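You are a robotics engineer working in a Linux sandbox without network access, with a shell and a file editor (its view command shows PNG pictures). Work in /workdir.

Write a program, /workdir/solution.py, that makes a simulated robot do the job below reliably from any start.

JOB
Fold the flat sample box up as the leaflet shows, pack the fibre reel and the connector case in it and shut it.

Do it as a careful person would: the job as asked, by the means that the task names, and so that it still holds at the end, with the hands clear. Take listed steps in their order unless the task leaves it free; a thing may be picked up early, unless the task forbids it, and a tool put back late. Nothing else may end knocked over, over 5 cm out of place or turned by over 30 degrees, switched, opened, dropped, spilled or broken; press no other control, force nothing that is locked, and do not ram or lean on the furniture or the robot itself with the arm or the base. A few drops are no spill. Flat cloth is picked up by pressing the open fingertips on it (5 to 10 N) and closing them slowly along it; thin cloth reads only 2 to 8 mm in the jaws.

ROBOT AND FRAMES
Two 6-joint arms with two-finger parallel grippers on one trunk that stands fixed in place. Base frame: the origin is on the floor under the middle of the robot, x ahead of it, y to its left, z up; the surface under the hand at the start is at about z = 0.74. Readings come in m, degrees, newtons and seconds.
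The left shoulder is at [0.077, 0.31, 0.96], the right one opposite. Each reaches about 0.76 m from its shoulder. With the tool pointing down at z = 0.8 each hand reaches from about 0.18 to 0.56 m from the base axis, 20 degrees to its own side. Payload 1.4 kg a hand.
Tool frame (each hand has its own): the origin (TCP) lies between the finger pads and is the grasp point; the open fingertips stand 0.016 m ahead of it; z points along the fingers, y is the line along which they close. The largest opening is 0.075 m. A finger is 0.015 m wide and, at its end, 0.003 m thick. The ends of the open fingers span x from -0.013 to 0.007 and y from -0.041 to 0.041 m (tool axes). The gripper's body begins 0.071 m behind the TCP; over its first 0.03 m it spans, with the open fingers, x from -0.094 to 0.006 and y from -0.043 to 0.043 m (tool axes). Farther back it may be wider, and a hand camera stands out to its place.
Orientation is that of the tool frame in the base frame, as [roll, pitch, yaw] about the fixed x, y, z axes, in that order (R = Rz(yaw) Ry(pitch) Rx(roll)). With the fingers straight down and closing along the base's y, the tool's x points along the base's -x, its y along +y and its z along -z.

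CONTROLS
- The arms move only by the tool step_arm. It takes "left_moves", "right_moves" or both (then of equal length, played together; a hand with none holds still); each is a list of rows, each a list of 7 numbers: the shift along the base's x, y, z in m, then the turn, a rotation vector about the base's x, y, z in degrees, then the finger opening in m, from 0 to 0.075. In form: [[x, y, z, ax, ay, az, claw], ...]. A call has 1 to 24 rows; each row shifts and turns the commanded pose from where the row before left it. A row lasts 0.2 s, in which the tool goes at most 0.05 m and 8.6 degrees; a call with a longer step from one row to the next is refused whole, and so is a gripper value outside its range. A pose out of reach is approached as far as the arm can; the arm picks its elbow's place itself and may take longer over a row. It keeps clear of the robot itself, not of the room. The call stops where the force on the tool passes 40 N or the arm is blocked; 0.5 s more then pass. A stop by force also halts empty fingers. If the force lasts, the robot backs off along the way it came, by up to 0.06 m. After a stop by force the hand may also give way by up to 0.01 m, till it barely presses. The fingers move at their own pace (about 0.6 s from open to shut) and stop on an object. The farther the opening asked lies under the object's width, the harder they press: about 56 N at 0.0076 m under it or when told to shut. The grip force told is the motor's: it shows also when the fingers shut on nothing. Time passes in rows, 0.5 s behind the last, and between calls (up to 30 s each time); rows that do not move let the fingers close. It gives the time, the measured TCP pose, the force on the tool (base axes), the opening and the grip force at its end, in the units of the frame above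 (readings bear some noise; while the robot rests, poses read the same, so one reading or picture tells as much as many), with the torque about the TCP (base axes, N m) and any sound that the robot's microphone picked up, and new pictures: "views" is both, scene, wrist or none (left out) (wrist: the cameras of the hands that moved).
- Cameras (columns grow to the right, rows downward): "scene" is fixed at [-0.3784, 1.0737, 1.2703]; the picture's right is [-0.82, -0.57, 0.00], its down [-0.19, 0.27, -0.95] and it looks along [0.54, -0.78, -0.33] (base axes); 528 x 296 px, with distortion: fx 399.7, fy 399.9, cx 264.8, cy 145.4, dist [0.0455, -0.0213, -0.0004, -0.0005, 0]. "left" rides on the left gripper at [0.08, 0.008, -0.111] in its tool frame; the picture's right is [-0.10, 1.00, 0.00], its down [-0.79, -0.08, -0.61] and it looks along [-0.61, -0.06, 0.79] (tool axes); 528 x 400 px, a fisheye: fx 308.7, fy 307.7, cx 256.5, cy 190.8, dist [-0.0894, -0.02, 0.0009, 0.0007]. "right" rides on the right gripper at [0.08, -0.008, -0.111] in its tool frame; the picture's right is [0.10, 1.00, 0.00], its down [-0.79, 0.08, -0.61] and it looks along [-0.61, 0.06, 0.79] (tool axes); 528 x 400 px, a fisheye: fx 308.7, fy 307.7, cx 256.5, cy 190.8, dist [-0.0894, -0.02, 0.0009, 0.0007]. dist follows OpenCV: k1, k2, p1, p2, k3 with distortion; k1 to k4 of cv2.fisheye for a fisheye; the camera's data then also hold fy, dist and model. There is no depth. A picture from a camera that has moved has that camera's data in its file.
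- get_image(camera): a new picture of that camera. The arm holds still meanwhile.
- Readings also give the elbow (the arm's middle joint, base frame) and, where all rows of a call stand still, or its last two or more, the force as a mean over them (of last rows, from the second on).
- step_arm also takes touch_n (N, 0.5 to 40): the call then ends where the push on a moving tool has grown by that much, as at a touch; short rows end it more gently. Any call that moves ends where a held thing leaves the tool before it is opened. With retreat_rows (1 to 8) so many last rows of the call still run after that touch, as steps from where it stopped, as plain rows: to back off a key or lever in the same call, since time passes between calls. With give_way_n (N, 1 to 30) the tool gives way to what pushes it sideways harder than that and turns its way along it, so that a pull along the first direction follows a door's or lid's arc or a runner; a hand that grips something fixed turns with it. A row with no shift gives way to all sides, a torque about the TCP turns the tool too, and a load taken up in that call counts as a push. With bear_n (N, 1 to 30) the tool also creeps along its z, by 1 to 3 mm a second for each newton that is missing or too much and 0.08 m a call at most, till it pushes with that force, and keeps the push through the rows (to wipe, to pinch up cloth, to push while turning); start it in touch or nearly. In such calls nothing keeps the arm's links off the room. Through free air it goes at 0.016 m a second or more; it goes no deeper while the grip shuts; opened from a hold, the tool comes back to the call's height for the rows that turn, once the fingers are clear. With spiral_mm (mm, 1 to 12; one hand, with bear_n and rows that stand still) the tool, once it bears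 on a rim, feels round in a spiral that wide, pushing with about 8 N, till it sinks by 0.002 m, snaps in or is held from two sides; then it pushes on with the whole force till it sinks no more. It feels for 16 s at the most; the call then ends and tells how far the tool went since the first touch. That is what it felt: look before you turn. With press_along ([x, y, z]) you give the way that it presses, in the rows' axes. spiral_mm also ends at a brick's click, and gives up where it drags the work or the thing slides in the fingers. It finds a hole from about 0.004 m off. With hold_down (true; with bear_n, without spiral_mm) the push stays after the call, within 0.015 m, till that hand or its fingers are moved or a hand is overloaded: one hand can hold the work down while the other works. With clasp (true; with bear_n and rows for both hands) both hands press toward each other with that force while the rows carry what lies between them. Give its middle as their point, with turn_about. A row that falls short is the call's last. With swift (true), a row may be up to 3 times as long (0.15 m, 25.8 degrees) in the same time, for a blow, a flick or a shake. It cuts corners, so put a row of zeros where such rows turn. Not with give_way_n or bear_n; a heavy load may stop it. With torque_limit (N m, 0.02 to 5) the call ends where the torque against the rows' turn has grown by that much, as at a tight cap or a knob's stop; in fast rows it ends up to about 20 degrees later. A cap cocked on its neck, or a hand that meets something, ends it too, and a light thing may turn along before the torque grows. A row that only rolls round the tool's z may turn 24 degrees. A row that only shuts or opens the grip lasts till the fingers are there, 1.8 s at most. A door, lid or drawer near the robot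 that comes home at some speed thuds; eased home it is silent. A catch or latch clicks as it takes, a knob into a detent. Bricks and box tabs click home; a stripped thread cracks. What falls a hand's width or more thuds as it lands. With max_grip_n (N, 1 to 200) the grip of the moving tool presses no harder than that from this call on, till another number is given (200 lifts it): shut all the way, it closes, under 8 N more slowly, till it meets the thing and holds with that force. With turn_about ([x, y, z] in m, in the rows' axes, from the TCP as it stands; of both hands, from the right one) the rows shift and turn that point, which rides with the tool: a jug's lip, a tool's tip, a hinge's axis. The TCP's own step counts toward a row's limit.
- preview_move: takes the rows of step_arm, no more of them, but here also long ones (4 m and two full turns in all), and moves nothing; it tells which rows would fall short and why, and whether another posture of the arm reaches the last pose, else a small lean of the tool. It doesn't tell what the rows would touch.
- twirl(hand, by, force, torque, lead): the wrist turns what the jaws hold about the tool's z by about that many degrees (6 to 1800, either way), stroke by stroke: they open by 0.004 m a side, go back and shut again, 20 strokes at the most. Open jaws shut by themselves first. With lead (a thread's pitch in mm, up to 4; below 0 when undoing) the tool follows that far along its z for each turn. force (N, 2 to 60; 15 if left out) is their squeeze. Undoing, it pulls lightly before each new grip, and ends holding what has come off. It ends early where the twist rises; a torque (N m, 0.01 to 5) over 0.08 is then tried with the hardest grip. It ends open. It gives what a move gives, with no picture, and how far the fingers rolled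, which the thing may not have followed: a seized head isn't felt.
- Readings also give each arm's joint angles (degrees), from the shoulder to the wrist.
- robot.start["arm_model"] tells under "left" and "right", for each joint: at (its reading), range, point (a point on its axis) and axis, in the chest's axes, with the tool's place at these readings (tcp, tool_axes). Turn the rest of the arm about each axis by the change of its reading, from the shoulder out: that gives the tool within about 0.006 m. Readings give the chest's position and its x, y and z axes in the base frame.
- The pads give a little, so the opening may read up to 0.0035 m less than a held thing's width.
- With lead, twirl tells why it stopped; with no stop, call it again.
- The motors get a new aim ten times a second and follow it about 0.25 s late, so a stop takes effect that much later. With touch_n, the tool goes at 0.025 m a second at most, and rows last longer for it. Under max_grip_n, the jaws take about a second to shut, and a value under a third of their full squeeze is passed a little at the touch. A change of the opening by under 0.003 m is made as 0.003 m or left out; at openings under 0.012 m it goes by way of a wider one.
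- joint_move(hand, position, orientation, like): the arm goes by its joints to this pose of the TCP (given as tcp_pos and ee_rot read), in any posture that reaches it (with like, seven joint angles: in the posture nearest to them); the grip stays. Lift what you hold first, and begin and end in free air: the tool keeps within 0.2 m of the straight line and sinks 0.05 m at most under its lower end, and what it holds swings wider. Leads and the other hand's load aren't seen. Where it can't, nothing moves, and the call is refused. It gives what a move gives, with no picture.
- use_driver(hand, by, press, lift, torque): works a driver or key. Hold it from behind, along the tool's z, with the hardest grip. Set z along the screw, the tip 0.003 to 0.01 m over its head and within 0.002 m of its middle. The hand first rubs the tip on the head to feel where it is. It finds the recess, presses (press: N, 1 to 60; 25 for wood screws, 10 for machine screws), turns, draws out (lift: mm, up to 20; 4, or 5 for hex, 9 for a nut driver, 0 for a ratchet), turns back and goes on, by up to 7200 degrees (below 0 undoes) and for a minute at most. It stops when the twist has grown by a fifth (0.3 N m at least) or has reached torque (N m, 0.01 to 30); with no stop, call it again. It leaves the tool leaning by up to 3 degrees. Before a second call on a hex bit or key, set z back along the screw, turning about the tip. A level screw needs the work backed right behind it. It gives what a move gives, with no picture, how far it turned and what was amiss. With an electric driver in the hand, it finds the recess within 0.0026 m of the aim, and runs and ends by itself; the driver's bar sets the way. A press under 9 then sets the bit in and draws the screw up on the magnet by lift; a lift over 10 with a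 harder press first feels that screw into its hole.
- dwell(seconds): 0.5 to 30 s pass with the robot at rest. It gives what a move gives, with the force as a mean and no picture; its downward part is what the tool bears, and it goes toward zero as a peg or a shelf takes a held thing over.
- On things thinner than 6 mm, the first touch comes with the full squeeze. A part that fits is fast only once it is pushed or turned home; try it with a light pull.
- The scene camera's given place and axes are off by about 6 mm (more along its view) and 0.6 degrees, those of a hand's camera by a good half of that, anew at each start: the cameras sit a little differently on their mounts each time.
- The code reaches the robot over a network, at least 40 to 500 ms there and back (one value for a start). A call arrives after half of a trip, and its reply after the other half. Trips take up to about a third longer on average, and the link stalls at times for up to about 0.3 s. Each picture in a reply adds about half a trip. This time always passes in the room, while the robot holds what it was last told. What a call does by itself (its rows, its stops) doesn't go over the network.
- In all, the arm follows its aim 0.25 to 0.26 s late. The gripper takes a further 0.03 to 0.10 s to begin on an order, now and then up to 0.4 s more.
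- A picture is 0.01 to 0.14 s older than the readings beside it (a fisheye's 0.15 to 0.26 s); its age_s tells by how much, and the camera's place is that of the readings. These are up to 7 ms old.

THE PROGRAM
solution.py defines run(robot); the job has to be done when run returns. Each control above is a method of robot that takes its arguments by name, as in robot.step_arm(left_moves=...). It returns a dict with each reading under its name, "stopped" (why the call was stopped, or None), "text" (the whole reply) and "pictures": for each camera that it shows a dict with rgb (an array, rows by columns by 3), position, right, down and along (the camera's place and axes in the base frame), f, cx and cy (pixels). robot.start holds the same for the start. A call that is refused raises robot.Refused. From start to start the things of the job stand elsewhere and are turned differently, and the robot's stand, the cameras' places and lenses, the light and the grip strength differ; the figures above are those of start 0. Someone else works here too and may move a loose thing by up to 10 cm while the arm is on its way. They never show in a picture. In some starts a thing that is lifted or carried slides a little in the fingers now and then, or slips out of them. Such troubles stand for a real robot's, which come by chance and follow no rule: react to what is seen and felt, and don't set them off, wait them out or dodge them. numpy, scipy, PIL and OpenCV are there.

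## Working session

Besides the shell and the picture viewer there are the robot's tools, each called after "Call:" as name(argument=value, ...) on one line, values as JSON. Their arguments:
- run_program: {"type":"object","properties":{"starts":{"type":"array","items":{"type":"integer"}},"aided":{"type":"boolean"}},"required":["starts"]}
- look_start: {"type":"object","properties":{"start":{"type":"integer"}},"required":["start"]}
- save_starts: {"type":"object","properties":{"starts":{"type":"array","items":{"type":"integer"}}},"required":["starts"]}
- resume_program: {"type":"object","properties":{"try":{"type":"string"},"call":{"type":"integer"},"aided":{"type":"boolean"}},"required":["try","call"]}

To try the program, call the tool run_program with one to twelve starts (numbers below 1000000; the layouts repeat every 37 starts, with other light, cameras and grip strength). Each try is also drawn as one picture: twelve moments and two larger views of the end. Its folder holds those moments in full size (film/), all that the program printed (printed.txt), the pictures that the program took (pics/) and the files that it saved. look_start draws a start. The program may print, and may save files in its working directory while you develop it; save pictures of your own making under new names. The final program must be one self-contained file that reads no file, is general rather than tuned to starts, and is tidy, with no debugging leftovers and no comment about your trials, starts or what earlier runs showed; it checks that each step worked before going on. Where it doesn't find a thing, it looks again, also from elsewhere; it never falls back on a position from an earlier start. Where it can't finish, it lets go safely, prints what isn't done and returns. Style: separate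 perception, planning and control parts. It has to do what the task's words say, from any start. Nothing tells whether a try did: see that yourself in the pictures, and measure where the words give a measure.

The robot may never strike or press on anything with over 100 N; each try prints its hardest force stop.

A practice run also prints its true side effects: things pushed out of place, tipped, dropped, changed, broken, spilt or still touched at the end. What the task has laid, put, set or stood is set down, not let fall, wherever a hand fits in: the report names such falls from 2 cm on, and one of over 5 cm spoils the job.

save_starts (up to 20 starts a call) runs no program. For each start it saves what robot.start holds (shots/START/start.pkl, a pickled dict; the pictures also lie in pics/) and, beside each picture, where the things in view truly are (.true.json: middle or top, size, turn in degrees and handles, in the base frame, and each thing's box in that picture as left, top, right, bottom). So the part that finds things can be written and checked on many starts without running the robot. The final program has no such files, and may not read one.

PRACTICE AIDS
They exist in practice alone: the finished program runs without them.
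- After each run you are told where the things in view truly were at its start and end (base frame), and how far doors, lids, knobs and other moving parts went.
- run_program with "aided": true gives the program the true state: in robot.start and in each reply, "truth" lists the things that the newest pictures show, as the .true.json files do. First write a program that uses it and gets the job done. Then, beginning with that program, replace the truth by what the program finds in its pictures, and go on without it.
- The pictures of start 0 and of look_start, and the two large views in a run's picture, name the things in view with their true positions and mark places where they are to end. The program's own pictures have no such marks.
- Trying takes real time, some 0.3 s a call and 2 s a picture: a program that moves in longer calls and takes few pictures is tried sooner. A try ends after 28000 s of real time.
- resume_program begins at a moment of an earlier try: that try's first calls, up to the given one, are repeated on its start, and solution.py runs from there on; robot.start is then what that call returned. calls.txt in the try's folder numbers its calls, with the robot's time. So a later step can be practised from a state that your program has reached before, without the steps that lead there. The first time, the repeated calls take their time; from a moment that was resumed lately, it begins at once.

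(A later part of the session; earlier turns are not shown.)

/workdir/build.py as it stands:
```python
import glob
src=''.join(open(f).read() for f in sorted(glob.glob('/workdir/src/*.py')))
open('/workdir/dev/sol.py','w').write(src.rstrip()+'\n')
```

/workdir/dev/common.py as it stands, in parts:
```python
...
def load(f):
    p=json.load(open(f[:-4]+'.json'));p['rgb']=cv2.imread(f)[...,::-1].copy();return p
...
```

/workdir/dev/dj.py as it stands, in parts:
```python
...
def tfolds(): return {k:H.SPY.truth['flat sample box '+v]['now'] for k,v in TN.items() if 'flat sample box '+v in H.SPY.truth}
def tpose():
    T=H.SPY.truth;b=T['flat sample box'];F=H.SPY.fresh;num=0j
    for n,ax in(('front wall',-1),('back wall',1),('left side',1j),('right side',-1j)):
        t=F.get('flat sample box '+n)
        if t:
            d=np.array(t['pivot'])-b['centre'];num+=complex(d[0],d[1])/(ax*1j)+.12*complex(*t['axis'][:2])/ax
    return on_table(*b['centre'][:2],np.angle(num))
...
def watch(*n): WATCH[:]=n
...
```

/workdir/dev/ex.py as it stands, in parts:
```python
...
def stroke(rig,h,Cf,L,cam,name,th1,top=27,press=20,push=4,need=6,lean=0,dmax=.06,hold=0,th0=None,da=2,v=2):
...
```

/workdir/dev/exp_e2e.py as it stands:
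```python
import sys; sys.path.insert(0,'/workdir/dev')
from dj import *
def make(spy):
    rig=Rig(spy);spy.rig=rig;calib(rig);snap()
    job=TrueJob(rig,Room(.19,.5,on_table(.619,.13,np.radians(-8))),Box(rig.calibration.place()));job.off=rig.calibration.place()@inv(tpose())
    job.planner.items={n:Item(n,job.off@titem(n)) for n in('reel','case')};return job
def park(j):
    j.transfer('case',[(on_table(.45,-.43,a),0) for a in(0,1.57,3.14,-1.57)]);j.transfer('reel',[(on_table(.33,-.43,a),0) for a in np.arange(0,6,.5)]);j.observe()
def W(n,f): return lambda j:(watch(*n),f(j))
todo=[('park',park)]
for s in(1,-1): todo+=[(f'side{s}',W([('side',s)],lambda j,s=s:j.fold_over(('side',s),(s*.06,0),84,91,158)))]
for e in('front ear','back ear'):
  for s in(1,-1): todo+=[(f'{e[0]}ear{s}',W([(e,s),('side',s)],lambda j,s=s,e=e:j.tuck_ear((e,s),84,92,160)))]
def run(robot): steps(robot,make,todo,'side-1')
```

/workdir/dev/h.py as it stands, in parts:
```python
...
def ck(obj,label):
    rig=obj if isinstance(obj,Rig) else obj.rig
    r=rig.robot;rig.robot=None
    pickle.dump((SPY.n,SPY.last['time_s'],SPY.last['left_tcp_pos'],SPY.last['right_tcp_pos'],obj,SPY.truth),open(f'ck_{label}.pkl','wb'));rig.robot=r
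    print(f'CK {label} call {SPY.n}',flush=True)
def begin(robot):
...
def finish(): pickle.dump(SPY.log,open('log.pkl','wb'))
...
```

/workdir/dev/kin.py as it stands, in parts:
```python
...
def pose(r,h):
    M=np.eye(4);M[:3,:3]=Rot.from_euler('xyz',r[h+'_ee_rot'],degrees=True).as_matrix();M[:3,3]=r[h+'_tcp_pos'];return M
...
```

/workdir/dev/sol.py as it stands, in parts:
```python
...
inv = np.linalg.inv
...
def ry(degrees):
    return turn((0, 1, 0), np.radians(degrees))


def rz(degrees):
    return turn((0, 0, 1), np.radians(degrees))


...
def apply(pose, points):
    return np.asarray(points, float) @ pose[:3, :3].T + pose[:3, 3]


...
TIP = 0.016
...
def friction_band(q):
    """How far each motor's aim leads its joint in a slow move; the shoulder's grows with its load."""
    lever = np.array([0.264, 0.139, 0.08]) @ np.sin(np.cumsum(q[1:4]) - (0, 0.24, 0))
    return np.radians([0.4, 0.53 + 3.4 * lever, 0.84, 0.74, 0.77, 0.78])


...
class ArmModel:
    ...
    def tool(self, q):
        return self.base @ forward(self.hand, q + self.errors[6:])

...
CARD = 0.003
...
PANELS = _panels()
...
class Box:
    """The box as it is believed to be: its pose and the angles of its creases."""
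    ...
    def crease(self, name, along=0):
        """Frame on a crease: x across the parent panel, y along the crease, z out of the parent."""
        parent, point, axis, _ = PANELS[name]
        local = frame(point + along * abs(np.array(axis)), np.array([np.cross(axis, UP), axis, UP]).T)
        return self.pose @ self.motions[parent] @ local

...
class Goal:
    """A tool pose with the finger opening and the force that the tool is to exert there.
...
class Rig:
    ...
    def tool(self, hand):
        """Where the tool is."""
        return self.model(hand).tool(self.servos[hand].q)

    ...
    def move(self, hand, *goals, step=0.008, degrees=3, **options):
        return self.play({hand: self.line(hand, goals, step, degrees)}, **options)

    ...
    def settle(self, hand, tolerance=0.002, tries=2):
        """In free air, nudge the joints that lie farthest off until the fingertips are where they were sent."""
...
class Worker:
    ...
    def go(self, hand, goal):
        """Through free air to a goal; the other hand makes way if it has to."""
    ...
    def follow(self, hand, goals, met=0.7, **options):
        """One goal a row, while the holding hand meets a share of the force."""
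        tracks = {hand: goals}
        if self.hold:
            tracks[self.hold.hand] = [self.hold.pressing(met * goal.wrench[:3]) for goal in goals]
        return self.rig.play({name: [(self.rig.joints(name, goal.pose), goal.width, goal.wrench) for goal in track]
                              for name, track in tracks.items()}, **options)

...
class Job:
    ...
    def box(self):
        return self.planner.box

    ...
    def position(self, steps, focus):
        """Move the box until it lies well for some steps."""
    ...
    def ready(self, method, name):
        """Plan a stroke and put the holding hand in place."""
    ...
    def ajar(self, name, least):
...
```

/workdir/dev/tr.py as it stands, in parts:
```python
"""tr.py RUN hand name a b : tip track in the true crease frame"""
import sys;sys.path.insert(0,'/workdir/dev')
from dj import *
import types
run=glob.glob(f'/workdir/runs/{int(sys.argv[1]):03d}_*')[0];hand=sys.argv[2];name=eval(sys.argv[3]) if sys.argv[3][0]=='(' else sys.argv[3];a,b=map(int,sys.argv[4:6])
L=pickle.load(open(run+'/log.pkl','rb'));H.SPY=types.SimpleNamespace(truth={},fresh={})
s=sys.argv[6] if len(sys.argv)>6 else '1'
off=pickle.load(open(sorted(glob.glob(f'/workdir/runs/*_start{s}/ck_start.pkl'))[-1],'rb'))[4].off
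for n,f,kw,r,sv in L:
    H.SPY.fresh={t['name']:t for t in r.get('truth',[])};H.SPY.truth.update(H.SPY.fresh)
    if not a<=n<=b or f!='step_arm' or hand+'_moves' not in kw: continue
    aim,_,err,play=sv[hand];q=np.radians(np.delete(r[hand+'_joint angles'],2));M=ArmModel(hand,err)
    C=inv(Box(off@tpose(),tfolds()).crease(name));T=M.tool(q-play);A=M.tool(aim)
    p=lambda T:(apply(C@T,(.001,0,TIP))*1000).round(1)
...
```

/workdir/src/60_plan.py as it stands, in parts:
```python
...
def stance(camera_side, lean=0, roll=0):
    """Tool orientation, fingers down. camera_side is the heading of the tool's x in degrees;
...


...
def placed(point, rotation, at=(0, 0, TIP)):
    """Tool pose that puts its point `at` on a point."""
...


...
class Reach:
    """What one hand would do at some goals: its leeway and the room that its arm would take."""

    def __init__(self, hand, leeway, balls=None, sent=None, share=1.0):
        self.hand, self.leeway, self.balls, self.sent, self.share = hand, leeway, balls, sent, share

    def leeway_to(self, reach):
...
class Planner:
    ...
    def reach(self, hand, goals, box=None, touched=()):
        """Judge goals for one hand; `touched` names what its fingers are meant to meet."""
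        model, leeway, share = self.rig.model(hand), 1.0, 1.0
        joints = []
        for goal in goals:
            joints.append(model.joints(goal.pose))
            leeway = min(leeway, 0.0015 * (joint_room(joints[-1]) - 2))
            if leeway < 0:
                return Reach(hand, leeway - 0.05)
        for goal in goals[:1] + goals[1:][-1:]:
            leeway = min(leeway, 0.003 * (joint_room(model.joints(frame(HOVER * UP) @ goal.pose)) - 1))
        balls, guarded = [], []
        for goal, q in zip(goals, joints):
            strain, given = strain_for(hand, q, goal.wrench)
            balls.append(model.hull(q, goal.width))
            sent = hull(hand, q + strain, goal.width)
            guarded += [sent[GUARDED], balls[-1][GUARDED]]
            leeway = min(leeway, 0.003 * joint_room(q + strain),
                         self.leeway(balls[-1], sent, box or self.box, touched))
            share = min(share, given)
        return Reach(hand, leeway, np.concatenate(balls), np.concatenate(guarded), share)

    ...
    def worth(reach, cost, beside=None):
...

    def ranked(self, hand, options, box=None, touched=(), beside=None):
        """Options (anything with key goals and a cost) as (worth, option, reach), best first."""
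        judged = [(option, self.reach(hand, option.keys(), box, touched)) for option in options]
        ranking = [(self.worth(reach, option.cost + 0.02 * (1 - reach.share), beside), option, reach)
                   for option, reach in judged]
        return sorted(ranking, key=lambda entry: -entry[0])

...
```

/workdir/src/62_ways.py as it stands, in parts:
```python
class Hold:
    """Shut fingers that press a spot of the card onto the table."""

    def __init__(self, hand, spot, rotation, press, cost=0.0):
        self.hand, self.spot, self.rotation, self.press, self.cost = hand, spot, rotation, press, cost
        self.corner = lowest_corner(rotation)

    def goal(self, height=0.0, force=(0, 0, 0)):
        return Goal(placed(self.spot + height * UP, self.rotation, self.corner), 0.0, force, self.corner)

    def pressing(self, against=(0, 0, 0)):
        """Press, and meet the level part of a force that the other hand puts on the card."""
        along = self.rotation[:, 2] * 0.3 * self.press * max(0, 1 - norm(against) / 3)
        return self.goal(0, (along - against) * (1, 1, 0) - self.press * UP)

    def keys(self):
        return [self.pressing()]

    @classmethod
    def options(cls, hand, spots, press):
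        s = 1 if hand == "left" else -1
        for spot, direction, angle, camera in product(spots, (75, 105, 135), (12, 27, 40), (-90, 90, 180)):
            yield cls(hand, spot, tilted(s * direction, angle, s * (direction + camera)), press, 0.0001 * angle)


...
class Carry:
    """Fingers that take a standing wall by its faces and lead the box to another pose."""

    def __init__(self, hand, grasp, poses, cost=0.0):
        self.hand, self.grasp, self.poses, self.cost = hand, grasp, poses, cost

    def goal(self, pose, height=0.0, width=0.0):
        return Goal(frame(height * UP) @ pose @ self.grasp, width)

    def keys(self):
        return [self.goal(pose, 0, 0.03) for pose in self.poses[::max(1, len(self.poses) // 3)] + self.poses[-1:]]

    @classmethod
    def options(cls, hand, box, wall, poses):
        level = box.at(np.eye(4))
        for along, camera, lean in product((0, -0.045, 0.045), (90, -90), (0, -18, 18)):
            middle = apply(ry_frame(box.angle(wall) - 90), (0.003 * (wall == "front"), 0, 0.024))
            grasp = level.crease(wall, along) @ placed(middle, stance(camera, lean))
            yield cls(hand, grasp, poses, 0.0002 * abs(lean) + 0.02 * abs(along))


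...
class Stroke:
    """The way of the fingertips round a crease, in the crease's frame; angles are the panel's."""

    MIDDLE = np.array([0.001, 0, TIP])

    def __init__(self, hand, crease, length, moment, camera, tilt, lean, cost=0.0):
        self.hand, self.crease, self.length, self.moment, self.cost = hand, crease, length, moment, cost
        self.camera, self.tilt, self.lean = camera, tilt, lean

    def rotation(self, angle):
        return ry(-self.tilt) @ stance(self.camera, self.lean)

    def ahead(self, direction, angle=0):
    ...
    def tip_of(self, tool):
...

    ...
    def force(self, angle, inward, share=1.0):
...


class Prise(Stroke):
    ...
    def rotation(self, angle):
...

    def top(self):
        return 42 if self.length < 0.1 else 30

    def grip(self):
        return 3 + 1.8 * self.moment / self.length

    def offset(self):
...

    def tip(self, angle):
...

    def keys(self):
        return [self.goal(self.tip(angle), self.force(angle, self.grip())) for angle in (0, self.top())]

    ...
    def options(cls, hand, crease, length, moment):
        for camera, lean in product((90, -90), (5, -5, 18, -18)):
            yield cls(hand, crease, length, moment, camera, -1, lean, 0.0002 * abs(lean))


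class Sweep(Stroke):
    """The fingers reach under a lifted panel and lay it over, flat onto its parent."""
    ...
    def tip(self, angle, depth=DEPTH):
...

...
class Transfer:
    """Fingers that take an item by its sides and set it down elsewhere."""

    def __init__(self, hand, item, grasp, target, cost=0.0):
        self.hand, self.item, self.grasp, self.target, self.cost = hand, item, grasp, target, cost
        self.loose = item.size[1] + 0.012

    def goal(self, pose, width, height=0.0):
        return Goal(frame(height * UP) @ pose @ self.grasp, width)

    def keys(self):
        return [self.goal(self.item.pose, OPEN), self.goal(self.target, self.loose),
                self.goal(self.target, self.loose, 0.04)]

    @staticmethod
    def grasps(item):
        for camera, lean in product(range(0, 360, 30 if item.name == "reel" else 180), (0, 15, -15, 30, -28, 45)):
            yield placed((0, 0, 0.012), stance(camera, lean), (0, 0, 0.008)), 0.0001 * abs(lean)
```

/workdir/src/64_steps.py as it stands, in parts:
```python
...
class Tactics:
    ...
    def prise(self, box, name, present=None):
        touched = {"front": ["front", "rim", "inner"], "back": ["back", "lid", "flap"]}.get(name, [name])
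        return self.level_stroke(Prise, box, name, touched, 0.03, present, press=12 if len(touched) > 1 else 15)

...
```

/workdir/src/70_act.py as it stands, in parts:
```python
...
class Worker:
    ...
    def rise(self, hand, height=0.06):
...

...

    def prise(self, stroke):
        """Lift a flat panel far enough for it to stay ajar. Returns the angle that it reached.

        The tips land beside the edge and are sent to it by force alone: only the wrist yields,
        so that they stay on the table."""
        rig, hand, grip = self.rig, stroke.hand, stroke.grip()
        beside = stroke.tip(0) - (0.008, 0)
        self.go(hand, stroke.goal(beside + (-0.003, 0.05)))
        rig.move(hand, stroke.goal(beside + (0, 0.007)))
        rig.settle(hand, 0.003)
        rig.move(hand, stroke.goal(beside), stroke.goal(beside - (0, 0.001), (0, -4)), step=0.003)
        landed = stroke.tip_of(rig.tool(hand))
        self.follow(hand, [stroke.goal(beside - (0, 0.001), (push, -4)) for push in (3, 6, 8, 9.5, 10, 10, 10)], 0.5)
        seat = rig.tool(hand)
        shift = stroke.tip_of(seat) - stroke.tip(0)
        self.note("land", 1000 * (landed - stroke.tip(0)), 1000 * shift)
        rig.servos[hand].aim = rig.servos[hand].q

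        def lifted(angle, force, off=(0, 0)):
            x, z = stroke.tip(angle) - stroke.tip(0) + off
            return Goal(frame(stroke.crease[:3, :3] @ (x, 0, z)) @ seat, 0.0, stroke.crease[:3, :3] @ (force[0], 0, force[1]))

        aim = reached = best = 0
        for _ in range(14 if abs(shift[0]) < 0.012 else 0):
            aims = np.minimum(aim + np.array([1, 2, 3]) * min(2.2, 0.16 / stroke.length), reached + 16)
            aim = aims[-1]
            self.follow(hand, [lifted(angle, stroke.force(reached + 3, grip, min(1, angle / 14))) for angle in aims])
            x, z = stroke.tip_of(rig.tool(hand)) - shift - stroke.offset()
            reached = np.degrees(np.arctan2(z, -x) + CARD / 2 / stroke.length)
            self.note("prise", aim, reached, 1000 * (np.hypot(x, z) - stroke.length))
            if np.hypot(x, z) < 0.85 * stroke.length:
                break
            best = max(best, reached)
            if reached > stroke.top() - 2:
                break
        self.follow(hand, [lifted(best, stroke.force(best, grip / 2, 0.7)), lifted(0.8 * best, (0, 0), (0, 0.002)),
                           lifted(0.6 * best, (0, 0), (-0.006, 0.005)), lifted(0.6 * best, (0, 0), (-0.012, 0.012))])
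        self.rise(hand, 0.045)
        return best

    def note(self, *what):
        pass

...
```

```bash
cd /workdir; python3 dev/tr.py 42 left "('side',1)" 61 81; cat runs/040_start1/calls.txt | sed -n 55,80p | cut -c1-150
```

```text
61 20 aim [-57.8   0.2  49.1] at [-58.9  -0.1  48. ] z [-1.7 -5.7] w 0.0 F [13. -7.  0.] ang 0.0
62 8 aim [-54.8   0.2   6.1] at [-56.2  -1.9   3.6] z [-2.2 -5.4] w 0.0 F [-2.  0.  2.] ang 0.0
63 2 aim [-54.8   0.2   6.1] at [-56.4   0.4   8.2] z [-2.2 -4.8] w 0.0 F [ 4. -2.  2.] ang 0.0
64 2 aim [-54.8   0.2   6.1] at [-53.9  -1.1   5. ] z [-1.3 -5.1] w 0.0 F [ 4. -2.  2.] ang 0.0
65 6 aim [-54.8   0.2  -1.9] at [-53.4  -0.1  -0.8] z [-1.4 -5.1] w 0.0 F [ 9. -5.  8.] ang 0.0
66 7 aim [-54.8   0.2  -1.9] at [-48.2   3.   -0.8] z [-0.4 -4.7] w 0.0 F [-5. -2.  7.] ang 0.0
67 3 aim [-55.    0.6   3.8] at [-46.8   0.4   4.4] z [ 1.2 -4.8] w 0.0 F [-6. -1. -5.] ang 1.3
68 4 aim [-67.1   0.4  10.9] at [-74.5  -1.1  10.9] z [-1.1 -4. ] w 0.0 F [13. -5.  2.] ang 1.3
69 7 aim [-67.1   0.4  55.9] at [-69.2  -0.2  61.5] z [-0.8 -4.1] w 0.0 F [ 2. -1. -3.] ang 1.2
71 17 aim [-57.8  -0.2  49.1] at [  0.3 -10.7 165.1] z [-2.9  1.1] w 0.0 F [ 5. -3. -1.] ang 1.2
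72 17 aim [-57.8  -0.2  49.1] at [-58.4   5.5  51.4] z [-2.3  5.6] w 0.0 F [ 2. -2.  2.] ang 1.2
73 8 aim [-54.8  -0.2   6.1] at [-43.1  -6.3   3.1] z [0.5 3.4] w 0.0 F [-10.   6.   6.] ang -0.0
74 2 aim [-54.8  -0.2   6.1] at [-62.3   3.9   7.7] z [-3.4  5.7] w 0.0 F [-3.  2.  0.] ang -0.0
75 2 aim [-54.8  -0.2   6.1] at [-59.1   1.1   2.1] z [-2.8  5.4] w 0.0 F [-3.  1. -2.] ang -0.0
76 6 aim [-54.8  -0.2  -1.9] at [-55.8   1.5  -1.1] z [-2.1  5.2] w 0.0 F [ 2. -2.  8.] ang -0.0
77 7 aim [-54.8  -0.2  -1.9] at [-49.5   3.8  -2.4] z [-0.7  4.9] w 0.0 F [-3. -3.  8.] ang -0.0
78 3 aim [-53.9   2.3   3. ] at [-47.7   1.    7.4] z [0.5 4.8] w 0.0 F [-12.   3.  -2.] ang 4.5
79 3 aim [-53.2   2.3   7.9] at [-0.4 -6.   4.9] z [10.  2.] w 0.0 F [-12.   6.  -3.] ang 0.9
80 4 aim [-65.9   2.3  15.3] at [-78.6   3.1  14. ] z [-2.3  6.7] w 0.0 F [-0. -1. -0.] ang 0.9
55 118.6 s step_arm
56 118.7 s get_image
57 123.9 s step_arm
58 127.2 s step_arm
59 130.2 s step_arm
60 133.6 s step_arm
61 138.2 s step_arm
62 140.6 s step_arm
63 141.8 s step_arm
64 142.8 s step_arm
65 144.8 s step_arm
66 147.4 s step_arm
67 148.7 s step_arm
68 150.1 s step_arm
69 152.1 s step_arm
70 152.2 s get_image
71 156.8 s step_arm
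72 160.8 s step_arm
73 163.4 s step_arm
74 165.4 s step_arm
75 168.0 s step_arm
76 169.2 s step_arm
77 170.4 s step_arm
78 171.7 s step_arm
79 173.2 s step_arm
80 175.2 s step_arm
```

```bash
cd /workdir; cat dev/jl.py; python3 dev/jl.py 42 left 61 80
```

```text
"""jl.py RUN hand a b : joint-level track"""
import sys;sys.path.insert(0,'/workdir/dev')
from dj import *
def jlog(run,hand):
    L=pickle.load(open(glob.glob(f'/workdir/runs/{int(run):03d}_*')[0]+'/log.pkl','rb'));out=[]
    for n,f,kw,r,sv in L:
        if f=='step_arm' and hand+'_moves' in kw and sv: out.append((n,kw[hand+'_moves'],np.radians(np.delete(r[hand+'_joint angles'],2)),sv[hand],r))
    return out
if __name__=='__main__':
    hand=sys.argv[2];a,b=map(int,sys.argv[3:5]);O=jlog(sys.argv[1],hand)
    ckf=sys.argv[5];cmd=pickle.load(open(ckf,'rb'))[4].rig.servos[hand].command;q0=None;D=np.degrees
    for n,rows,q,sv,r in O:
        for w in rows: cmd=frame(cmd[:3,3]+w[:3],Rotation.from_rotvec(np.radians(w[3:6])).as_matrix()@cmd[:3,:3])
        if a<=n<=b: print(n,len(rows),'aim-q',D(sv[0]-q).round(2),'cmd-q',D(inverse(hand,cmd)-q).round(2),'dq',D(q-q0).round(2))
        if n==b: print(D(q).round(0))
        q0=qTraceback (most recent call last):
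  File "/workdir/dev/jl.py", line 11, in <module>
    ckf=sys.argv[5];cmd=pickle.load(open(ckf,'rb'))[4].rig.servos[hand].command;q0=None;D=np.degrees
        ~~~~~~~~^^^
IndexError: list index out of range
```

```bash
cd /workdir; python3 dev/jl.py 42 left 61 80 runs/041_start1/ck_held.pkl; python3 - <<'E'
import sys;sys.path.insert(0,'dev')
from dj import *
j=pickle.load(open('runs/041_start1/ck_held.pkl','rb'))[4]
print(np.degrees(j.rig.servos['left'].band).T, np.degrees(friction_band(j.rig.servos['left'].q)))
E
```

```text
[[-0.0652 -0.4299 -0.023   0.0844  0.5274 -0.0296]
 [-0.0322 -0.0329  0.0423  0.0014 -0.0329 -0.0376]] [0.4    1.1355 0.84   0.74   0.77   0.78  ]Traceback (most recent call last):
  File "/workdir/dev/jl.py", line 14, in <module>
    if a<=n<=b: print(n,len(rows),'aim-q',D(sv[0]-q).round(2),'cmd-q',D(inverse(hand,cmd)-q).round(2),'dq',D(q-q0).round(2))
                                                                                                             ~^~~
TypeError: unsupported operand type(s) for -: 'float' and 'NoneType'
```

```bash
cd /workdir; python3 dev/jl.py 42 left 62 79 runs/041_start1/ck_held.pkl
```

```text
62 8 aim-q [-0.16  0.07 -0.87  1.06 -0.82 -0.44] cmd-q [ 0.55  0.68  1.36 -0.84  0.42  0.76] dq [  0.4   1.    8.7 -10.3   0.3   0.8]
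63 2 aim-q [-0.16  0.17 -0.07  0.36 -0.22  0.26] cmd-q [ 0.31  0.95 -0.18  0.54 -0.79 -0.63] dq [ 0.  -0.1 -0.8  0.7 -0.6 -0.7]
64 2 aim-q [-0.06 -0.33  0.23 -0.54  0.18 -0.14] cmd-q [ 0.26  0.64  0.43 -0.   -0.72  1.  ] dq [-0.1  0.5 -0.3  0.9 -0.4  0.4]
65 6 aim-q [-0.15  0.    0.07 -0.51  0.18 -0.33] cmd-q [ 0.32  2.35  2.41 -1.16  0.03  0.79] dq [ 0.1  0.4  0.6 -1.2  0.   0.2]
66 7 aim-q [-0.45 -0.2   0.37 -1.31  0.78 -0.13] cmd-q [ 1.65  3.25  4.52  9.97 -3.55 -1.18] dq [ 0.3  0.2 -0.3  0.8 -0.6 -0.2]
67 3 aim-q [-0.37  0.04 -0.24 -1.72  1.   -0.34] cmd-q [ 1.44 -2.07  1.03  8.57 -3.49 -1.03] dq [ 0.1 -0.6  0.   2.3 -0.8  0.6]
68 4 aim-q [ 0.43 -0.82  1.7  -0.13  0.72  0.36] cmd-q [-0.1   0.1   1.55  0.23 -0.01 -0.48] dq [ -1.4   4.2 -10.2   3.3   0.3  -1.3]
69 7 aim-q [ 0.45  0.21  0.68 -0.55  0.62  0.67] cmd-q [-0.08 -2.66  0.53 -0.19 -0.08 -0.17] dq [-0.1 -3.3 -4.8  8.5  0.1 -0.4]
71 17 aim-q [  2.89  16.48  -5.6  -11.75  -3.77 -76.  ] cmd-q [ 0.44  0.36  1.24 -0.3  -0.88 -2.29] dq [  3.8 -11.1  -2.6   9.3  -3.6 -81.1]
72 17 aim-q [-0.41  0.58 -0.4   0.75  0.23  0.5 ] cmd-q [ 0.31  1.55 -0.55 -0.4  -0.67 -0.26] dq [  3.3  15.9  -5.2 -12.5  -4.  -76.5]
73 8 aim-q [-0.26 -0.12 -0.8  -1.77  0.04 -0.55] cmd-q [ 0.21  1.52  0.35 -2.26 -0.64  0.62] dq [ 0.1  0.8 10.  -7.2  0.2  1.3]
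74 2 aim-q [-0.16  0.08 -0.    1.73 -0.06  0.45] cmd-q [-0.04  0.86 -1.15 -0.67 -0.43 -0.72] dq [-0.1 -0.2 -0.8 -3.5  0.1 -1. ]
75 2 aim-q [ 0.04  0.18 -1.4   2.43 -0.06  0.75] cmd-q [ 0.01  0.49 -2.21  2.17 -0.24  0.08] dq [-0.2 -0.1  1.4 -0.7  0.  -0.3]
76 6 aim-q [-0.14  0.38 -0.67  0.6   0.04  0.66] cmd-q [-0.04  3.39  0.61 -0.68 -0.52  0.18] dq [ 0.2  0.4 -0.1  0.6 -0.1  0.1]
77 7 aim-q [-0.54 -0.52  0.73 -1.1   0.64  0.66] cmd-q [ 1.34  3.71  3.74  9.83 -5.09  2.64] dq [ 0.4  0.9 -1.4  1.7 -0.6  0. ]
78 3 aim-q [-0.27  0.16  0.42 -2.17  0.82 -0.14] cmd-q [ 1.22 -1.47  0.47  7.73 -3.4   1.24] dq [ 0.  -0.7 -0.8  2.8 -0.6 -0.1]
79 3 aim-q [-1.44 -0.57 -0.75 -9.58  3.62 -1.11] cmd-q [ 0.38 -2.04  0.8   0.71 -0.78  0.65] dq [ 1.2  0.1  1.3  7.9 -2.8  1. ]
[ 39.  72.  40.  72.  80. -52.]
```

```bash
cd /workdir; python3 dev/v.py 42 film -4 n=2 w=760; cat src/15_hull.py
```

```text
4 (475, 1520, 3)
def _balls(a, b, radius, count):
    return [(*point, radius) for point in np.linspace(a, b, count)]


FINGER_BALLS = np.array(
    _balls((-0.002, 0.001, 0.012), (0.003, 0.001, 0.012), 0.004, 2)
    + _balls((-0.011, 0.002, 0.001), (0.002, 0.002, 0.001), 0.005, 2)
    + _balls((-0.022, 0.003, -0.014), (0, 0.003, -0.014), 0.007, 3)
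    + _balls((-0.036, 0.008, -0.033), (-0.003, 0.008, -0.033), 0.010, 3)
    + _balls((-0.05, 0.013, -0.052), (-0.005, 0.013, -0.052), 0.012, 3))
CAMERA_BALLS = np.array([(0.093, 0, -0.126, 0.028)] + _balls((0, 0, -0.125), (0.055, 0, -0.125), 0.01, 3))
PALM_BALLS = np.array([(x, y, -0.076, 0.021) for x in (-0.078, -0.044, -0.01) for y in (-0.029, 0, 0.029)]
                      + _balls((-0.044, 0, -0.11), (-0.044, 0, -0.18), 0.034, 4))
LINK_BALLS = {
    1: np.array(_balls(JOINT_POINTS[1] + (0, 0, 0.08), JOINT_POINTS[2], 0.044, 5)),
    2: np.array(_balls(JOINT_POINTS[2] + (-0.05, 0, 0.02), JOINT_POINTS[3], 0.038, 7)
                + _balls(JOINT_POINTS[3] - (0, 0.015, 0), JOINT_POINTS[3] + (0, 0.015, 0), 0.038, 2)),
    3: np.array(_balls(JOINT_POINTS[4] + (0.012, 0, 0), JOINT_POINTS[4] - (0.055, 0, 0), 0.036, 3)
                + [(*(JOINT_POINTS[4] - (0.025, 0, 0.035)), 0.032)]),
}
FINGERS = slice(0, 2 * len(FINGER_BALLS))
BULK = slice(FINGERS.stop, None)
GUARDED = slice(FINGERS.stop + len(CAMERA_BALLS), None)
BODY_BLOCKS = np.array([[(-0.09, -0.435, 0.79), (0.162, 0.435, 0.865)],
                        [(-0.08, -0.08, 0), (0.08, 0.08, 0.79)],
                        [(-0.09, -0.04, 0.86), (0, 0.04, 2)]])


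def carried(pose, balls):
    return np.c_[apply(pose, balls[:, :3]), balls[:, 3]]


def hull(hand, q, width):
    """Balls (x, y, z, radius) that fill an arm: fingers, camera, palm, then the links."""
    motions = link_motions(q)
    finger = FINGER_BALLS + (0, width / 2, 0, 0)
    tool = np.r_[finger, finger * (1, -1, 1, 1), CAMERA_BALLS, PALM_BALLS]
    balls = np.concatenate([carried(motions[-1] @ TOOL_AT_ZERO, tool)]
                           + [carried(motions[link], own) for link, own in LINK_BALLS.items()])
    return balls if hand == "left" else balls * (1, -1, 1, 1)


def gap_between(a, b):
    return (cdist(a[:, :3], b[:, :3]) - a[:, 3:] - b[:, 3]).min()


def gap_to_block(balls, low, high):
    beyond = np.maximum(low - balls[:, :3], balls[:, :3] - high)
    return (norm(np.maximum(beyond, 0), axis=1) + np.minimum(beyond.max(1), 0) - balls[:, 3]).min()
```

View /tmp/v.png

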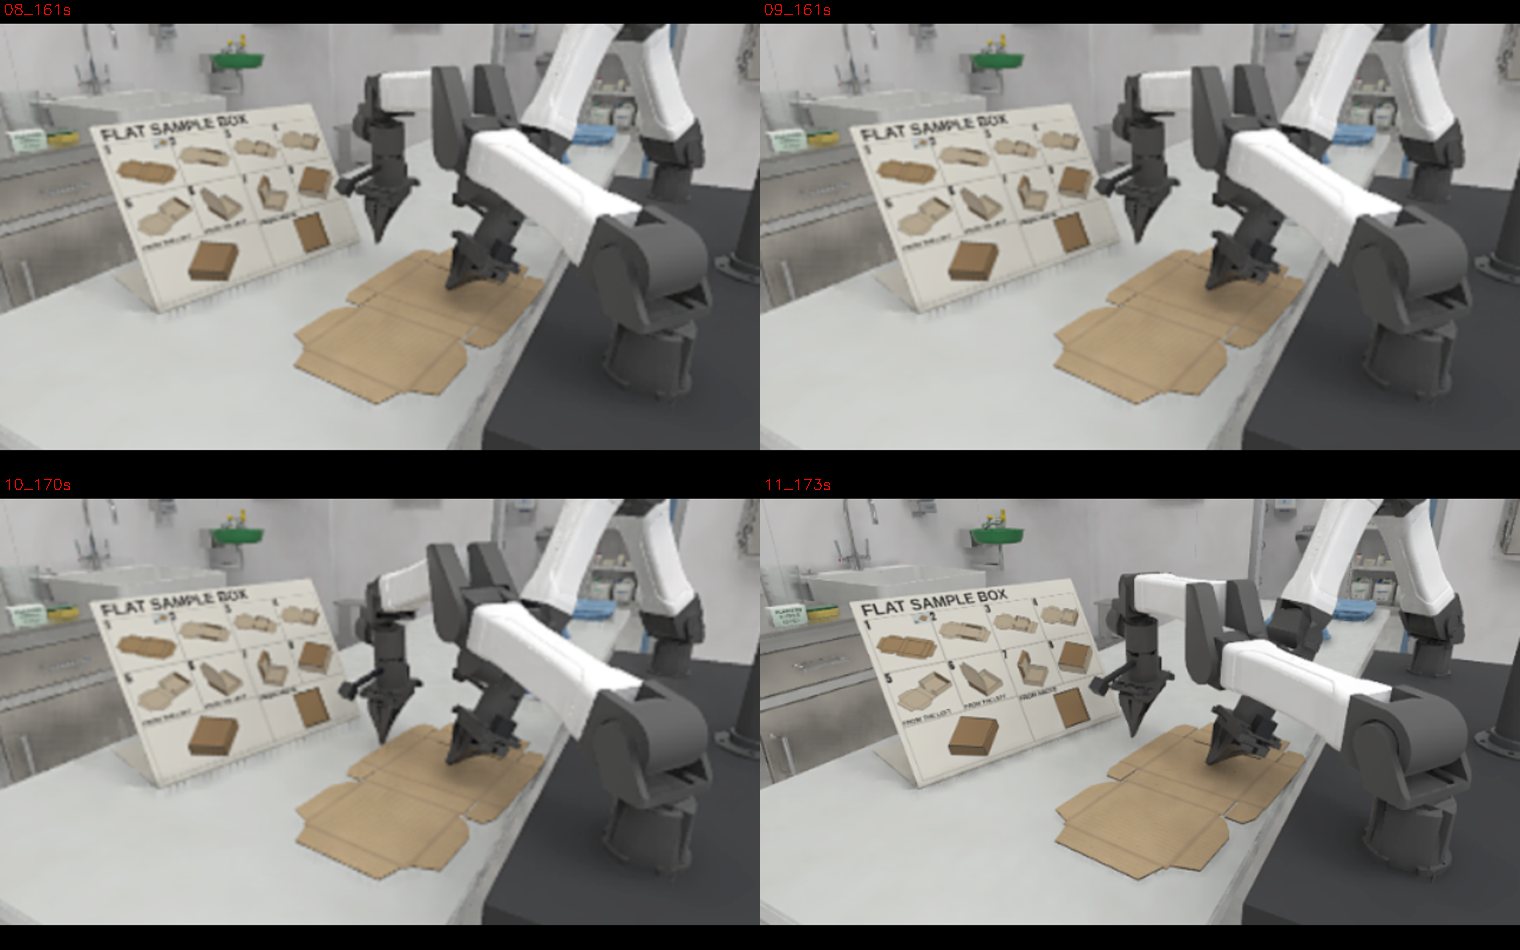

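```bash
cd /workdir; python3 - <<'E'
p='src/60_plan.py';s=open(p).read()
s=s.replace('''    def __init__(self, hand, leeway, balls=None, sent=None, share=1.0):
        self.hand, self.leeway, self.balls, self.sent, self.share = hand, leeway, balls, sent, share
''','''    def __init__(self, hand, leeway, balls=None, sent=None, share=1.0, stretch=0.0):
        self.hand, self.leeway, self.balls, self.sent = hand, leeway, balls, sent
        self.share, self.stretch = share, stretch
''')
s=s.replace('''        return Reach(hand, leeway, np.concatenate(balls), np.concatenate(guarded), share)''','''        stretch = max(0, 60 - np.degrees(min(q[2] for q in joints)))
        return Reach(hand, leeway, np.concatenate(balls), np.concatenate(guarded), share, stretch)''')
s=s.replace('''        ranking = [(self.worth(reach, option.cost + 0.02 * (1 - reach.share), beside), option, reach)
                   for option, reach in judged]''','''        ranking = [(self.worth(reach, option.cost + 0.02 * (1 - reach.share) + option.FINE * reach.stretch, beside),
                    option, reach) for option, reach in judged]''')
open(p,'w').write(s)
p='src/62_ways.py';s=open(p).read()
s=s.replace('''onto the table."""

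    def __init__(self, hand, spot, rotation, press''','''onto the table."""

    FINE = 0.0001

    def __init__(self, hand, spot, rotation, press''')
s=s.replace('''to another pose."""
''','''to another pose."""

    FINE = 0.0002
''').replace('''set it down elsewhere."""
''','''set it down elsewhere."""

    FINE = 0.0002
''').replace('''    MIDDLE = np.array([0.001, 0, TIP])
''','''    FINE = 0.0005
    MIDDLE = np.array([0.001, 0, TIP])
''').replace('''        return [self.goal(self.tip(angle), self.force(angle, self.grip())) for angle in (0, self.top())]''','''        return [self.goal(self.tip(0) - (0.012, 0))] + [
            self.goal(self.tip(angle), self.force(angle, self.grip())) for angle in (0, self.top())]''')
open(p,'w').write(s)
E
python3 build.py; cat > solution.py <<'E'
import sys; sys.path.insert(0,'/workdir/dev')
from dj import *
def run(robot):
    spy,j,label=begin(robot);rig=j.rig;w=j.worker;name=('side',1);watch(name)
    try:
        j.position([(j.tactics.prise,name),(j.tactics.sweep,name)],(.06,0));s=j.ready(j.tactics.prise,name);ck(j,'held');hand=s.hand;v=rig.servos[hand]
        al=apply(inv(j.box.crease(name,0)),s.crease[:3,3])[1]*np.sign(PANELS[name][2][1])
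        for tag,tilt,width,P in(('A',-1,0,8),('B',-5,0,8),('C',4,0,8),('D',6,.04,8),('E',-1,0,12),('F',-1,0,5)):
            s.crease=Box(j.off@tpose()).crease(name,al);R=ry(-tilt)@stance(s.camera,0);s.rotation=lambda a:R
            sg=np.sign(R[0,1]);c=np.array([.001,sg*.003 if not width else -sg*width/2,TIP]);up=.006*np.sin(np.radians(max(tilt,0)))*(1 if not width else .5)
            E=np.array([-s.length,-CARD/2+up])
            def G(t,f=(0,0)): return Goal(s.crease@placed((t[0],0,t[1]),R,c),width,s.crease[:3,:3]@(f[0],0,f[1]),c)
            def N():
                t=apply(inv(Box(j.off@tpose()).crease(name,al))@rig.tool(hand),c)[::2]-E;a=tfolds()[name]
                print(f'{t[0]*1000:.1f},{t[1]*1000:.1f}={s.length*1000*np.sin(np.radians(a)):.1f}',end=' | ');return t,a
            b=E-(.007,0);print('\n',tag,'J3',np.degrees(v.q[2]).round(),end=' ')
            w.go(hand,G(b+(-.002,.02)));rig.move(hand,G(b+(0,.009)),step=.004);rig.settle(hand,.003)
            rig.move(hand,G(b),G(b-(0,.001),(0,-4)),step=.003);N()
            w.follow(hand,[G(b-(0,.001),(f*(P+1),-4)) for f in(.4,.7,1,1)],.5);N();print('ramp',end=' ')
            for k in range(9):
                w.follow(hand,[G(b+(0,-.001+u*.0006),(P+1,min(-4+u*.6,1.5))) for u in(2*k+1,2*k+2)],.6);t,a=N()
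                if a>9 or t[0]>.012: break
            w.follow(hand,[G(b+(0,.006),(P/2,0)),G(b+(0,.006)),G(b+(-.002,.012)),G(b+(-.002,.02))])
    except BaseException: traceback.print_exc(limit=-3,file=sys.stdout)
    finally: finish()
E
```

```text
(no output)
```

Call:
resume_program(try="040_start1", call=51, aided=true)

```text
start 1: the program ran to its end; ended at 245 s after 95 calls; force stops 0; side effects: sample box is still touched; picture: runs/043_start1/film.png
truly, at the start (base frame, m): flat sample box middle [0.434, 0.067, 0.741], turned -3.0 degrees; fibre reel middle [0.481, -0.137, 0.753], turned -35.0 degrees; flat sample box inside top [0.435, 0.068, 0.743], turned -3.0 degrees; connector case middle [0.465, -0.249, 0.752], turned 51.0 degrees; flat sample box left side middle [0.326, 0.072, 0.741], turned to 0.0 degrees (shut 90.0, open 0.0); flat sample box left back ear middle [0.332, 0.17, 0.741], turned to 0.0 degrees (shut 90.0, open 0.0); flat sample box back wall middle [0.44, 0.165, 0.741], turned to -0.0 degrees (shut 90.0, open 0.0); flat sample box left front ear middle [0.321, -0.028, 0.741], turned to -0.0 degrees (shut 90.0, open 0.0); flat sample box left lid wing middle [0.347, 0.266, 0.741], turned to 0.0 degrees (shut 90.0, open 0.0); flat sample box front wall middle [0.429, -0.032, 0.741], turned to -0.0 degrees (shut 90.0, open 0.0); flat sample box lid middle [0.445, 0.258, 0.741], turned to 0.0 degrees (shut 90.0, open 0.0); flat sample box wall top middle [0.428, -0.056, 0.741], turned to -0.0 degrees (shut 90.0, open 0.0); flat sample box inner wall middle [0.427, -0.081, 0.741], turned to 0.0 degrees (shut 90.0, open 0.0); flat sample box right side middle [0.542, 0.061, 0.741], turned to 0.0 degrees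 (shut 90.0, open 0.0); flat sample box right back ear middle [0.547, 0.158, 0.741], turned to 0.0 degrees (shut 90.0, open 0.0); flat sample box lid flap middle [0.449, 0.346, 0.741], turned to 0.0 degrees (shut 90.0, open 0.0)
truly, at the end (base frame, m): flat sample box middle [0.351, 0.021, 0.741], turned 1.0 degrees; fibre reel middle [0.34, -0.428, 0.753], turned 0.0 degrees; flat sample box inside top [0.351, 0.023, 0.743], turned 1.0 degrees; connector case middle [0.282, -0.385, 0.752], turned 0.0 degrees; flat sample box right side middle [0.459, 0.022, 0.742], turned to 1.1 degrees (shut 90.0, open 0.0); flat sample box right back ear middle [0.457, 0.12, 0.742], turned to 0.0 degrees (shut 90.0, open 0.0); flat sample box front wall middle [0.352, -0.077, 0.742], turned to 0.0 degrees (shut 90.0, open 0.0); flat sample box back wall middle [0.349, 0.119, 0.741], turned to 0.0 degrees (shut 90.0, open 0.0); flat sample box left side middle [0.242, 0.019, 0.742], turned to 0.0 degrees (shut 90.0, open 0.0); flat sample box wall top middle [0.352, -0.102, 0.742], turned to -0.0 degrees (shut 90.0, open 0.0); flat sample box left front ear middle [0.244, -0.081, 0.742], turned to 0.0 degrees (shut 90.0, open 0.0); flat sample box inner wall middle [0.353, -0.127, 0.742], turned to -0.0 degrees (shut 90.0, open 0.0); flat sample box left back ear middle [0.241, 0.117, 0.742], turned to 0.0 degrees (shut 90.0, open 0.0); flat sample box right front ear middle [0.46, -0.078, 0.742], turned to 0.0 degrees (shut 90.0, open 0.0); flat sample box right lid wing middle [0.446, 0.216, 0.742], turned to 0.0 degrees (shut 90.0, open 0.0); flat sample box lid middle [0.348, 0.212, 0.741], turned to -0.0 degrees (shut 90.0, open 0.0)
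truly, parts that move: flat sample box left side turns from 90 (shut) to 0 (open) degrees: 0 at the start, 0 to 0 on the way, 0 at the end; flat sample box left back ear turns from 90 (shut) to 0 (open) degrees: 0 at the start, 0 to 0 on the way, 0 at the end; flat sample box back wall turns from 90 (shut) to 0 (open) degrees: -0 at the start, -0 to -0 on the way, 0 at the end; flat sample box left front ear turns from 90 (shut) to 0 (open) degrees: -0 at the start, -0 to -0 on the way, 0 at the end; flat sample box left lid wing turns from 90 (shut) to 0 (open) degrees: 0 at the start, 0 to 0 on the way, 0 at the end; flat sample box front wall turns from 90 (shut) to 0 (open) degrees: -0 at the start, -0 to -0 on the way, 0 at the end; flat sample box lid turns from 90 (shut) to 0 (open) degrees: 0 at the start, 0 to 0 on the way, -0 at the end; flat sample box wall top turns from 90 (shut) to 0 (open) degrees: -0 at the start, -0 to -0 on the way, -0 at the end
resumed 040_start1/ck_park.pkl

position 10 Drag:l@[0.42 0.12]z[ 0. -0.] | 
[56] obs [0.362 0.026] -4.5 tilt 0 
plan ('side', 1) 12 Prise:l(90,-1,5)@[0.44 0.07] Hold:r@[0.35 0.03]z[0.3 0.3] | CK held call 60

 A J3 107.0 -7.5,0.6=0.0 | -4.4,-0.5=0.0 | ramp 2.6,0.8=-0.0 | 1.6,1.6=0.0 | 2.2,2.5=1.1 | 1.9,4.0=2.1 | 0.8,5.8=3.6 | 1.0,6.0=3.9 | 1.2,7.0=4.3 | 1.1,7.4=4.3 | 1.3,7.6=4.6 | 
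 B J3 67.0 -7.5,-0.0=0.5 | -4.2,-1.4=0.5 | ramp -0.2,0.3=0.5 | 2.2,0.7=0.5 | 2.5,0.8=0.5 | 2.5,3.5=2.6 | 2.3,5.2=3.8 | 1.6,5.3=4.0 | 1.6,5.4=4.1 | 2.0,5.4=4.4 | 1.9,7.8=6.4 | 
 C J3 80.0 -3.1,0.3=0.8 | 1.9,-0.5=0.8 | ramp 2.5,0.6=0.7 | 2.6,2.0=0.8 | 2.9,1.8=1.1 | 1.7,5.8=4.6 | 1.9,6.2=4.7 | 2.2,7.9=6.7 | 2.4,8.1=6.9 | 
 D J3 64.0 -5.2,0.4=0.1 | -1.9,-1.0=0.1 | ramp 2.1,0.7=0.1 | 2.8,0.6=0.1 | 2.4,1.5=0.2 | 2.4,2.3=0.9 | 2.6,3.9=2.4 | 2.6,4.7=3.1 | 2.2,5.7=3.7 | 2.6,5.9=4.0 | 1.7,6.9=4.9 | 
 E J3 72.0 -6.3,0.1=0.7 | -1.8,-1.7=0.7 | ramp 2.4,0.4=0.7 | 2.5,0.7=0.6 | 2.5,1.1=0.7 | 2.5,2.5=1.9 | 2.9,5.7=4.9 | 3.2,6.3=5.5 | 3.3,6.9=6.0 | 3.3,7.0=6.1 | 3.7,7.7=6.7 | 
 F J3 77.0 -5.8,0.4=0.5 | -4.4,-0.7=0.5 | ramp -4.4,0.8=0.5 | 2.0,0.8=0.5 | 1.5,1.2=0.5 | 1.3,1.8=0.6 | 1.5,3.8=2.2 | 1.3,4.8=3.1 | 1.4,6.2=4.4 | 1.6,6.3=4.6 | 1.8,6.4=4.8 |
```

```bash
cd /workdir; python3 - <<'E'
p='src/70_act.py';s=open(p).read()
a=s.index('    def prise(self, stroke):');b=s.index('    def note(self')
new='''    def prise(self, stroke):
        """Lift a flat panel far enough for it to stay ajar. Returns the angle that it reached.

        The tips land beside the edge and push toward it while they are slowly relieved. So only the
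        wrist yields, and they are still on the table when they meet the edge."""
        rig, hand, grip = self.rig, stroke.hand, stroke.grip()
        short = np.array([-0.007, 0])
        beside = stroke.tip(0) + short
        self.go(hand, stroke.goal(beside + (-0.003, 0.05)))
        rig.move(hand, stroke.goal(beside + (-0.001, 0.011)))
        rig.settle(hand, 0.003)
        rig.move(hand, stroke.goal(beside), stroke.goal(beside - (0, 0.001), (0, -4)), step=0.003)
        landed = stroke.tip_of(rig.tool(hand))
        self.follow(hand, [stroke.goal(beside - (0, 0.001), (share * grip, -4)) for share in (0.4, 0.7, 1)]
                    + [stroke.goal(beside + (0, 0.0006 * row - 0.001), (grip, 0.6 * row - 4)) for row in range(6)], 0.6)
        shift = np.array([stroke.tip_of(rig.tool(hand))[0], landed[1] + 0.001]) - stroke.tip(0)
        self.note("land", 1000 * (landed - stroke.tip(0)), 1000 * (stroke.tip_of(rig.tool(hand)) - stroke.tip(0)))
        aim, reached, best = 0.11 / stroke.length, 0, 0
        for _ in range(14 if abs(shift[0]) < 0.014 else 0):
            aims = np.minimum(aim + np.array([1, 2, 3]) * min(2.4, 0.17 / stroke.length), reached + 16)
            aim = aims[-1]
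            self.follow(hand, [stroke.goal(short + stroke.tip(angle),
                                           stroke.force(reached + 3, grip, min(1, angle / 12))) for angle in aims])
            x, z = stroke.tip_of(rig.tool(hand)) - shift - stroke.offset()
            reached = np.degrees(np.arctan2(z, -x) + CARD / 2 / stroke.length)
            self.note("prise", aim, reached, 1000 * (np.hypot(x, z) - stroke.length))
            if np.hypot(x, z) < 0.8 * stroke.length:
                break
            best = max(best, reached)
            if reached > stroke.top() - 2:
                break
        self.follow(hand, [stroke.goal(short + stroke.tip(best), stroke.force(best, grip / 2, 0.7)),
                           stroke.goal(short + stroke.tip(0.8 * best) + (0.002, 0.002)),
                           stroke.goal(short + stroke.tip(0.6 * best) + (0, 0.005)),
                           stroke.goal(short + stroke.tip(0.6 * best) + (-0.002, 0.012))])
        self.rise(hand, 0.045)
        return best

'''
s=s[:a]+new+s[b:]
open(p,'w').write(s)
p='src/62_ways.py';s=open(p).read()
s=s.replace("return 3 + 1.8 * self.moment / self.length","return min(11, 5 + 2.4 * self.moment / self.length)")
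a=s.index('    def rotation(self, angle):\n        return ry(-self.tilt) @ rz(-8');b=s.index('    def top(self)')
s=s[:a]+s[b:]
s=s.replace("product((90, -90), (5, -5, 18, -18)):\n            yield cls(hand, crease, length, moment, camera, -1","product((90, -90), (0, 12, -12)):\n            yield cls(hand, crease, length, moment, camera, -1").replace("lean, 0.0002 * abs(lean))\n\n\nclass Sweep","lean, 0.0003 * abs(lean))\n\n\nclass Sweep")
open(p,'w').write(s)
p='src/64_steps.py';s=open(p).read()
s=s.replace("Prise, box, name, touched, 0.03","Prise, box, name, touched, 0.015")
open(p,'w').write(s)
E
python3 build.py; sed -i "s/steps(robot,make,todo,'side-1')/steps(robot,make,todo,UPTO)/" dev/exp_e2e.py; sed -i "2a UPTO='side-1'" dev/exp_e2e.py; cp dev/exp_e2e.py solution.py
```

```text
(no output)
```

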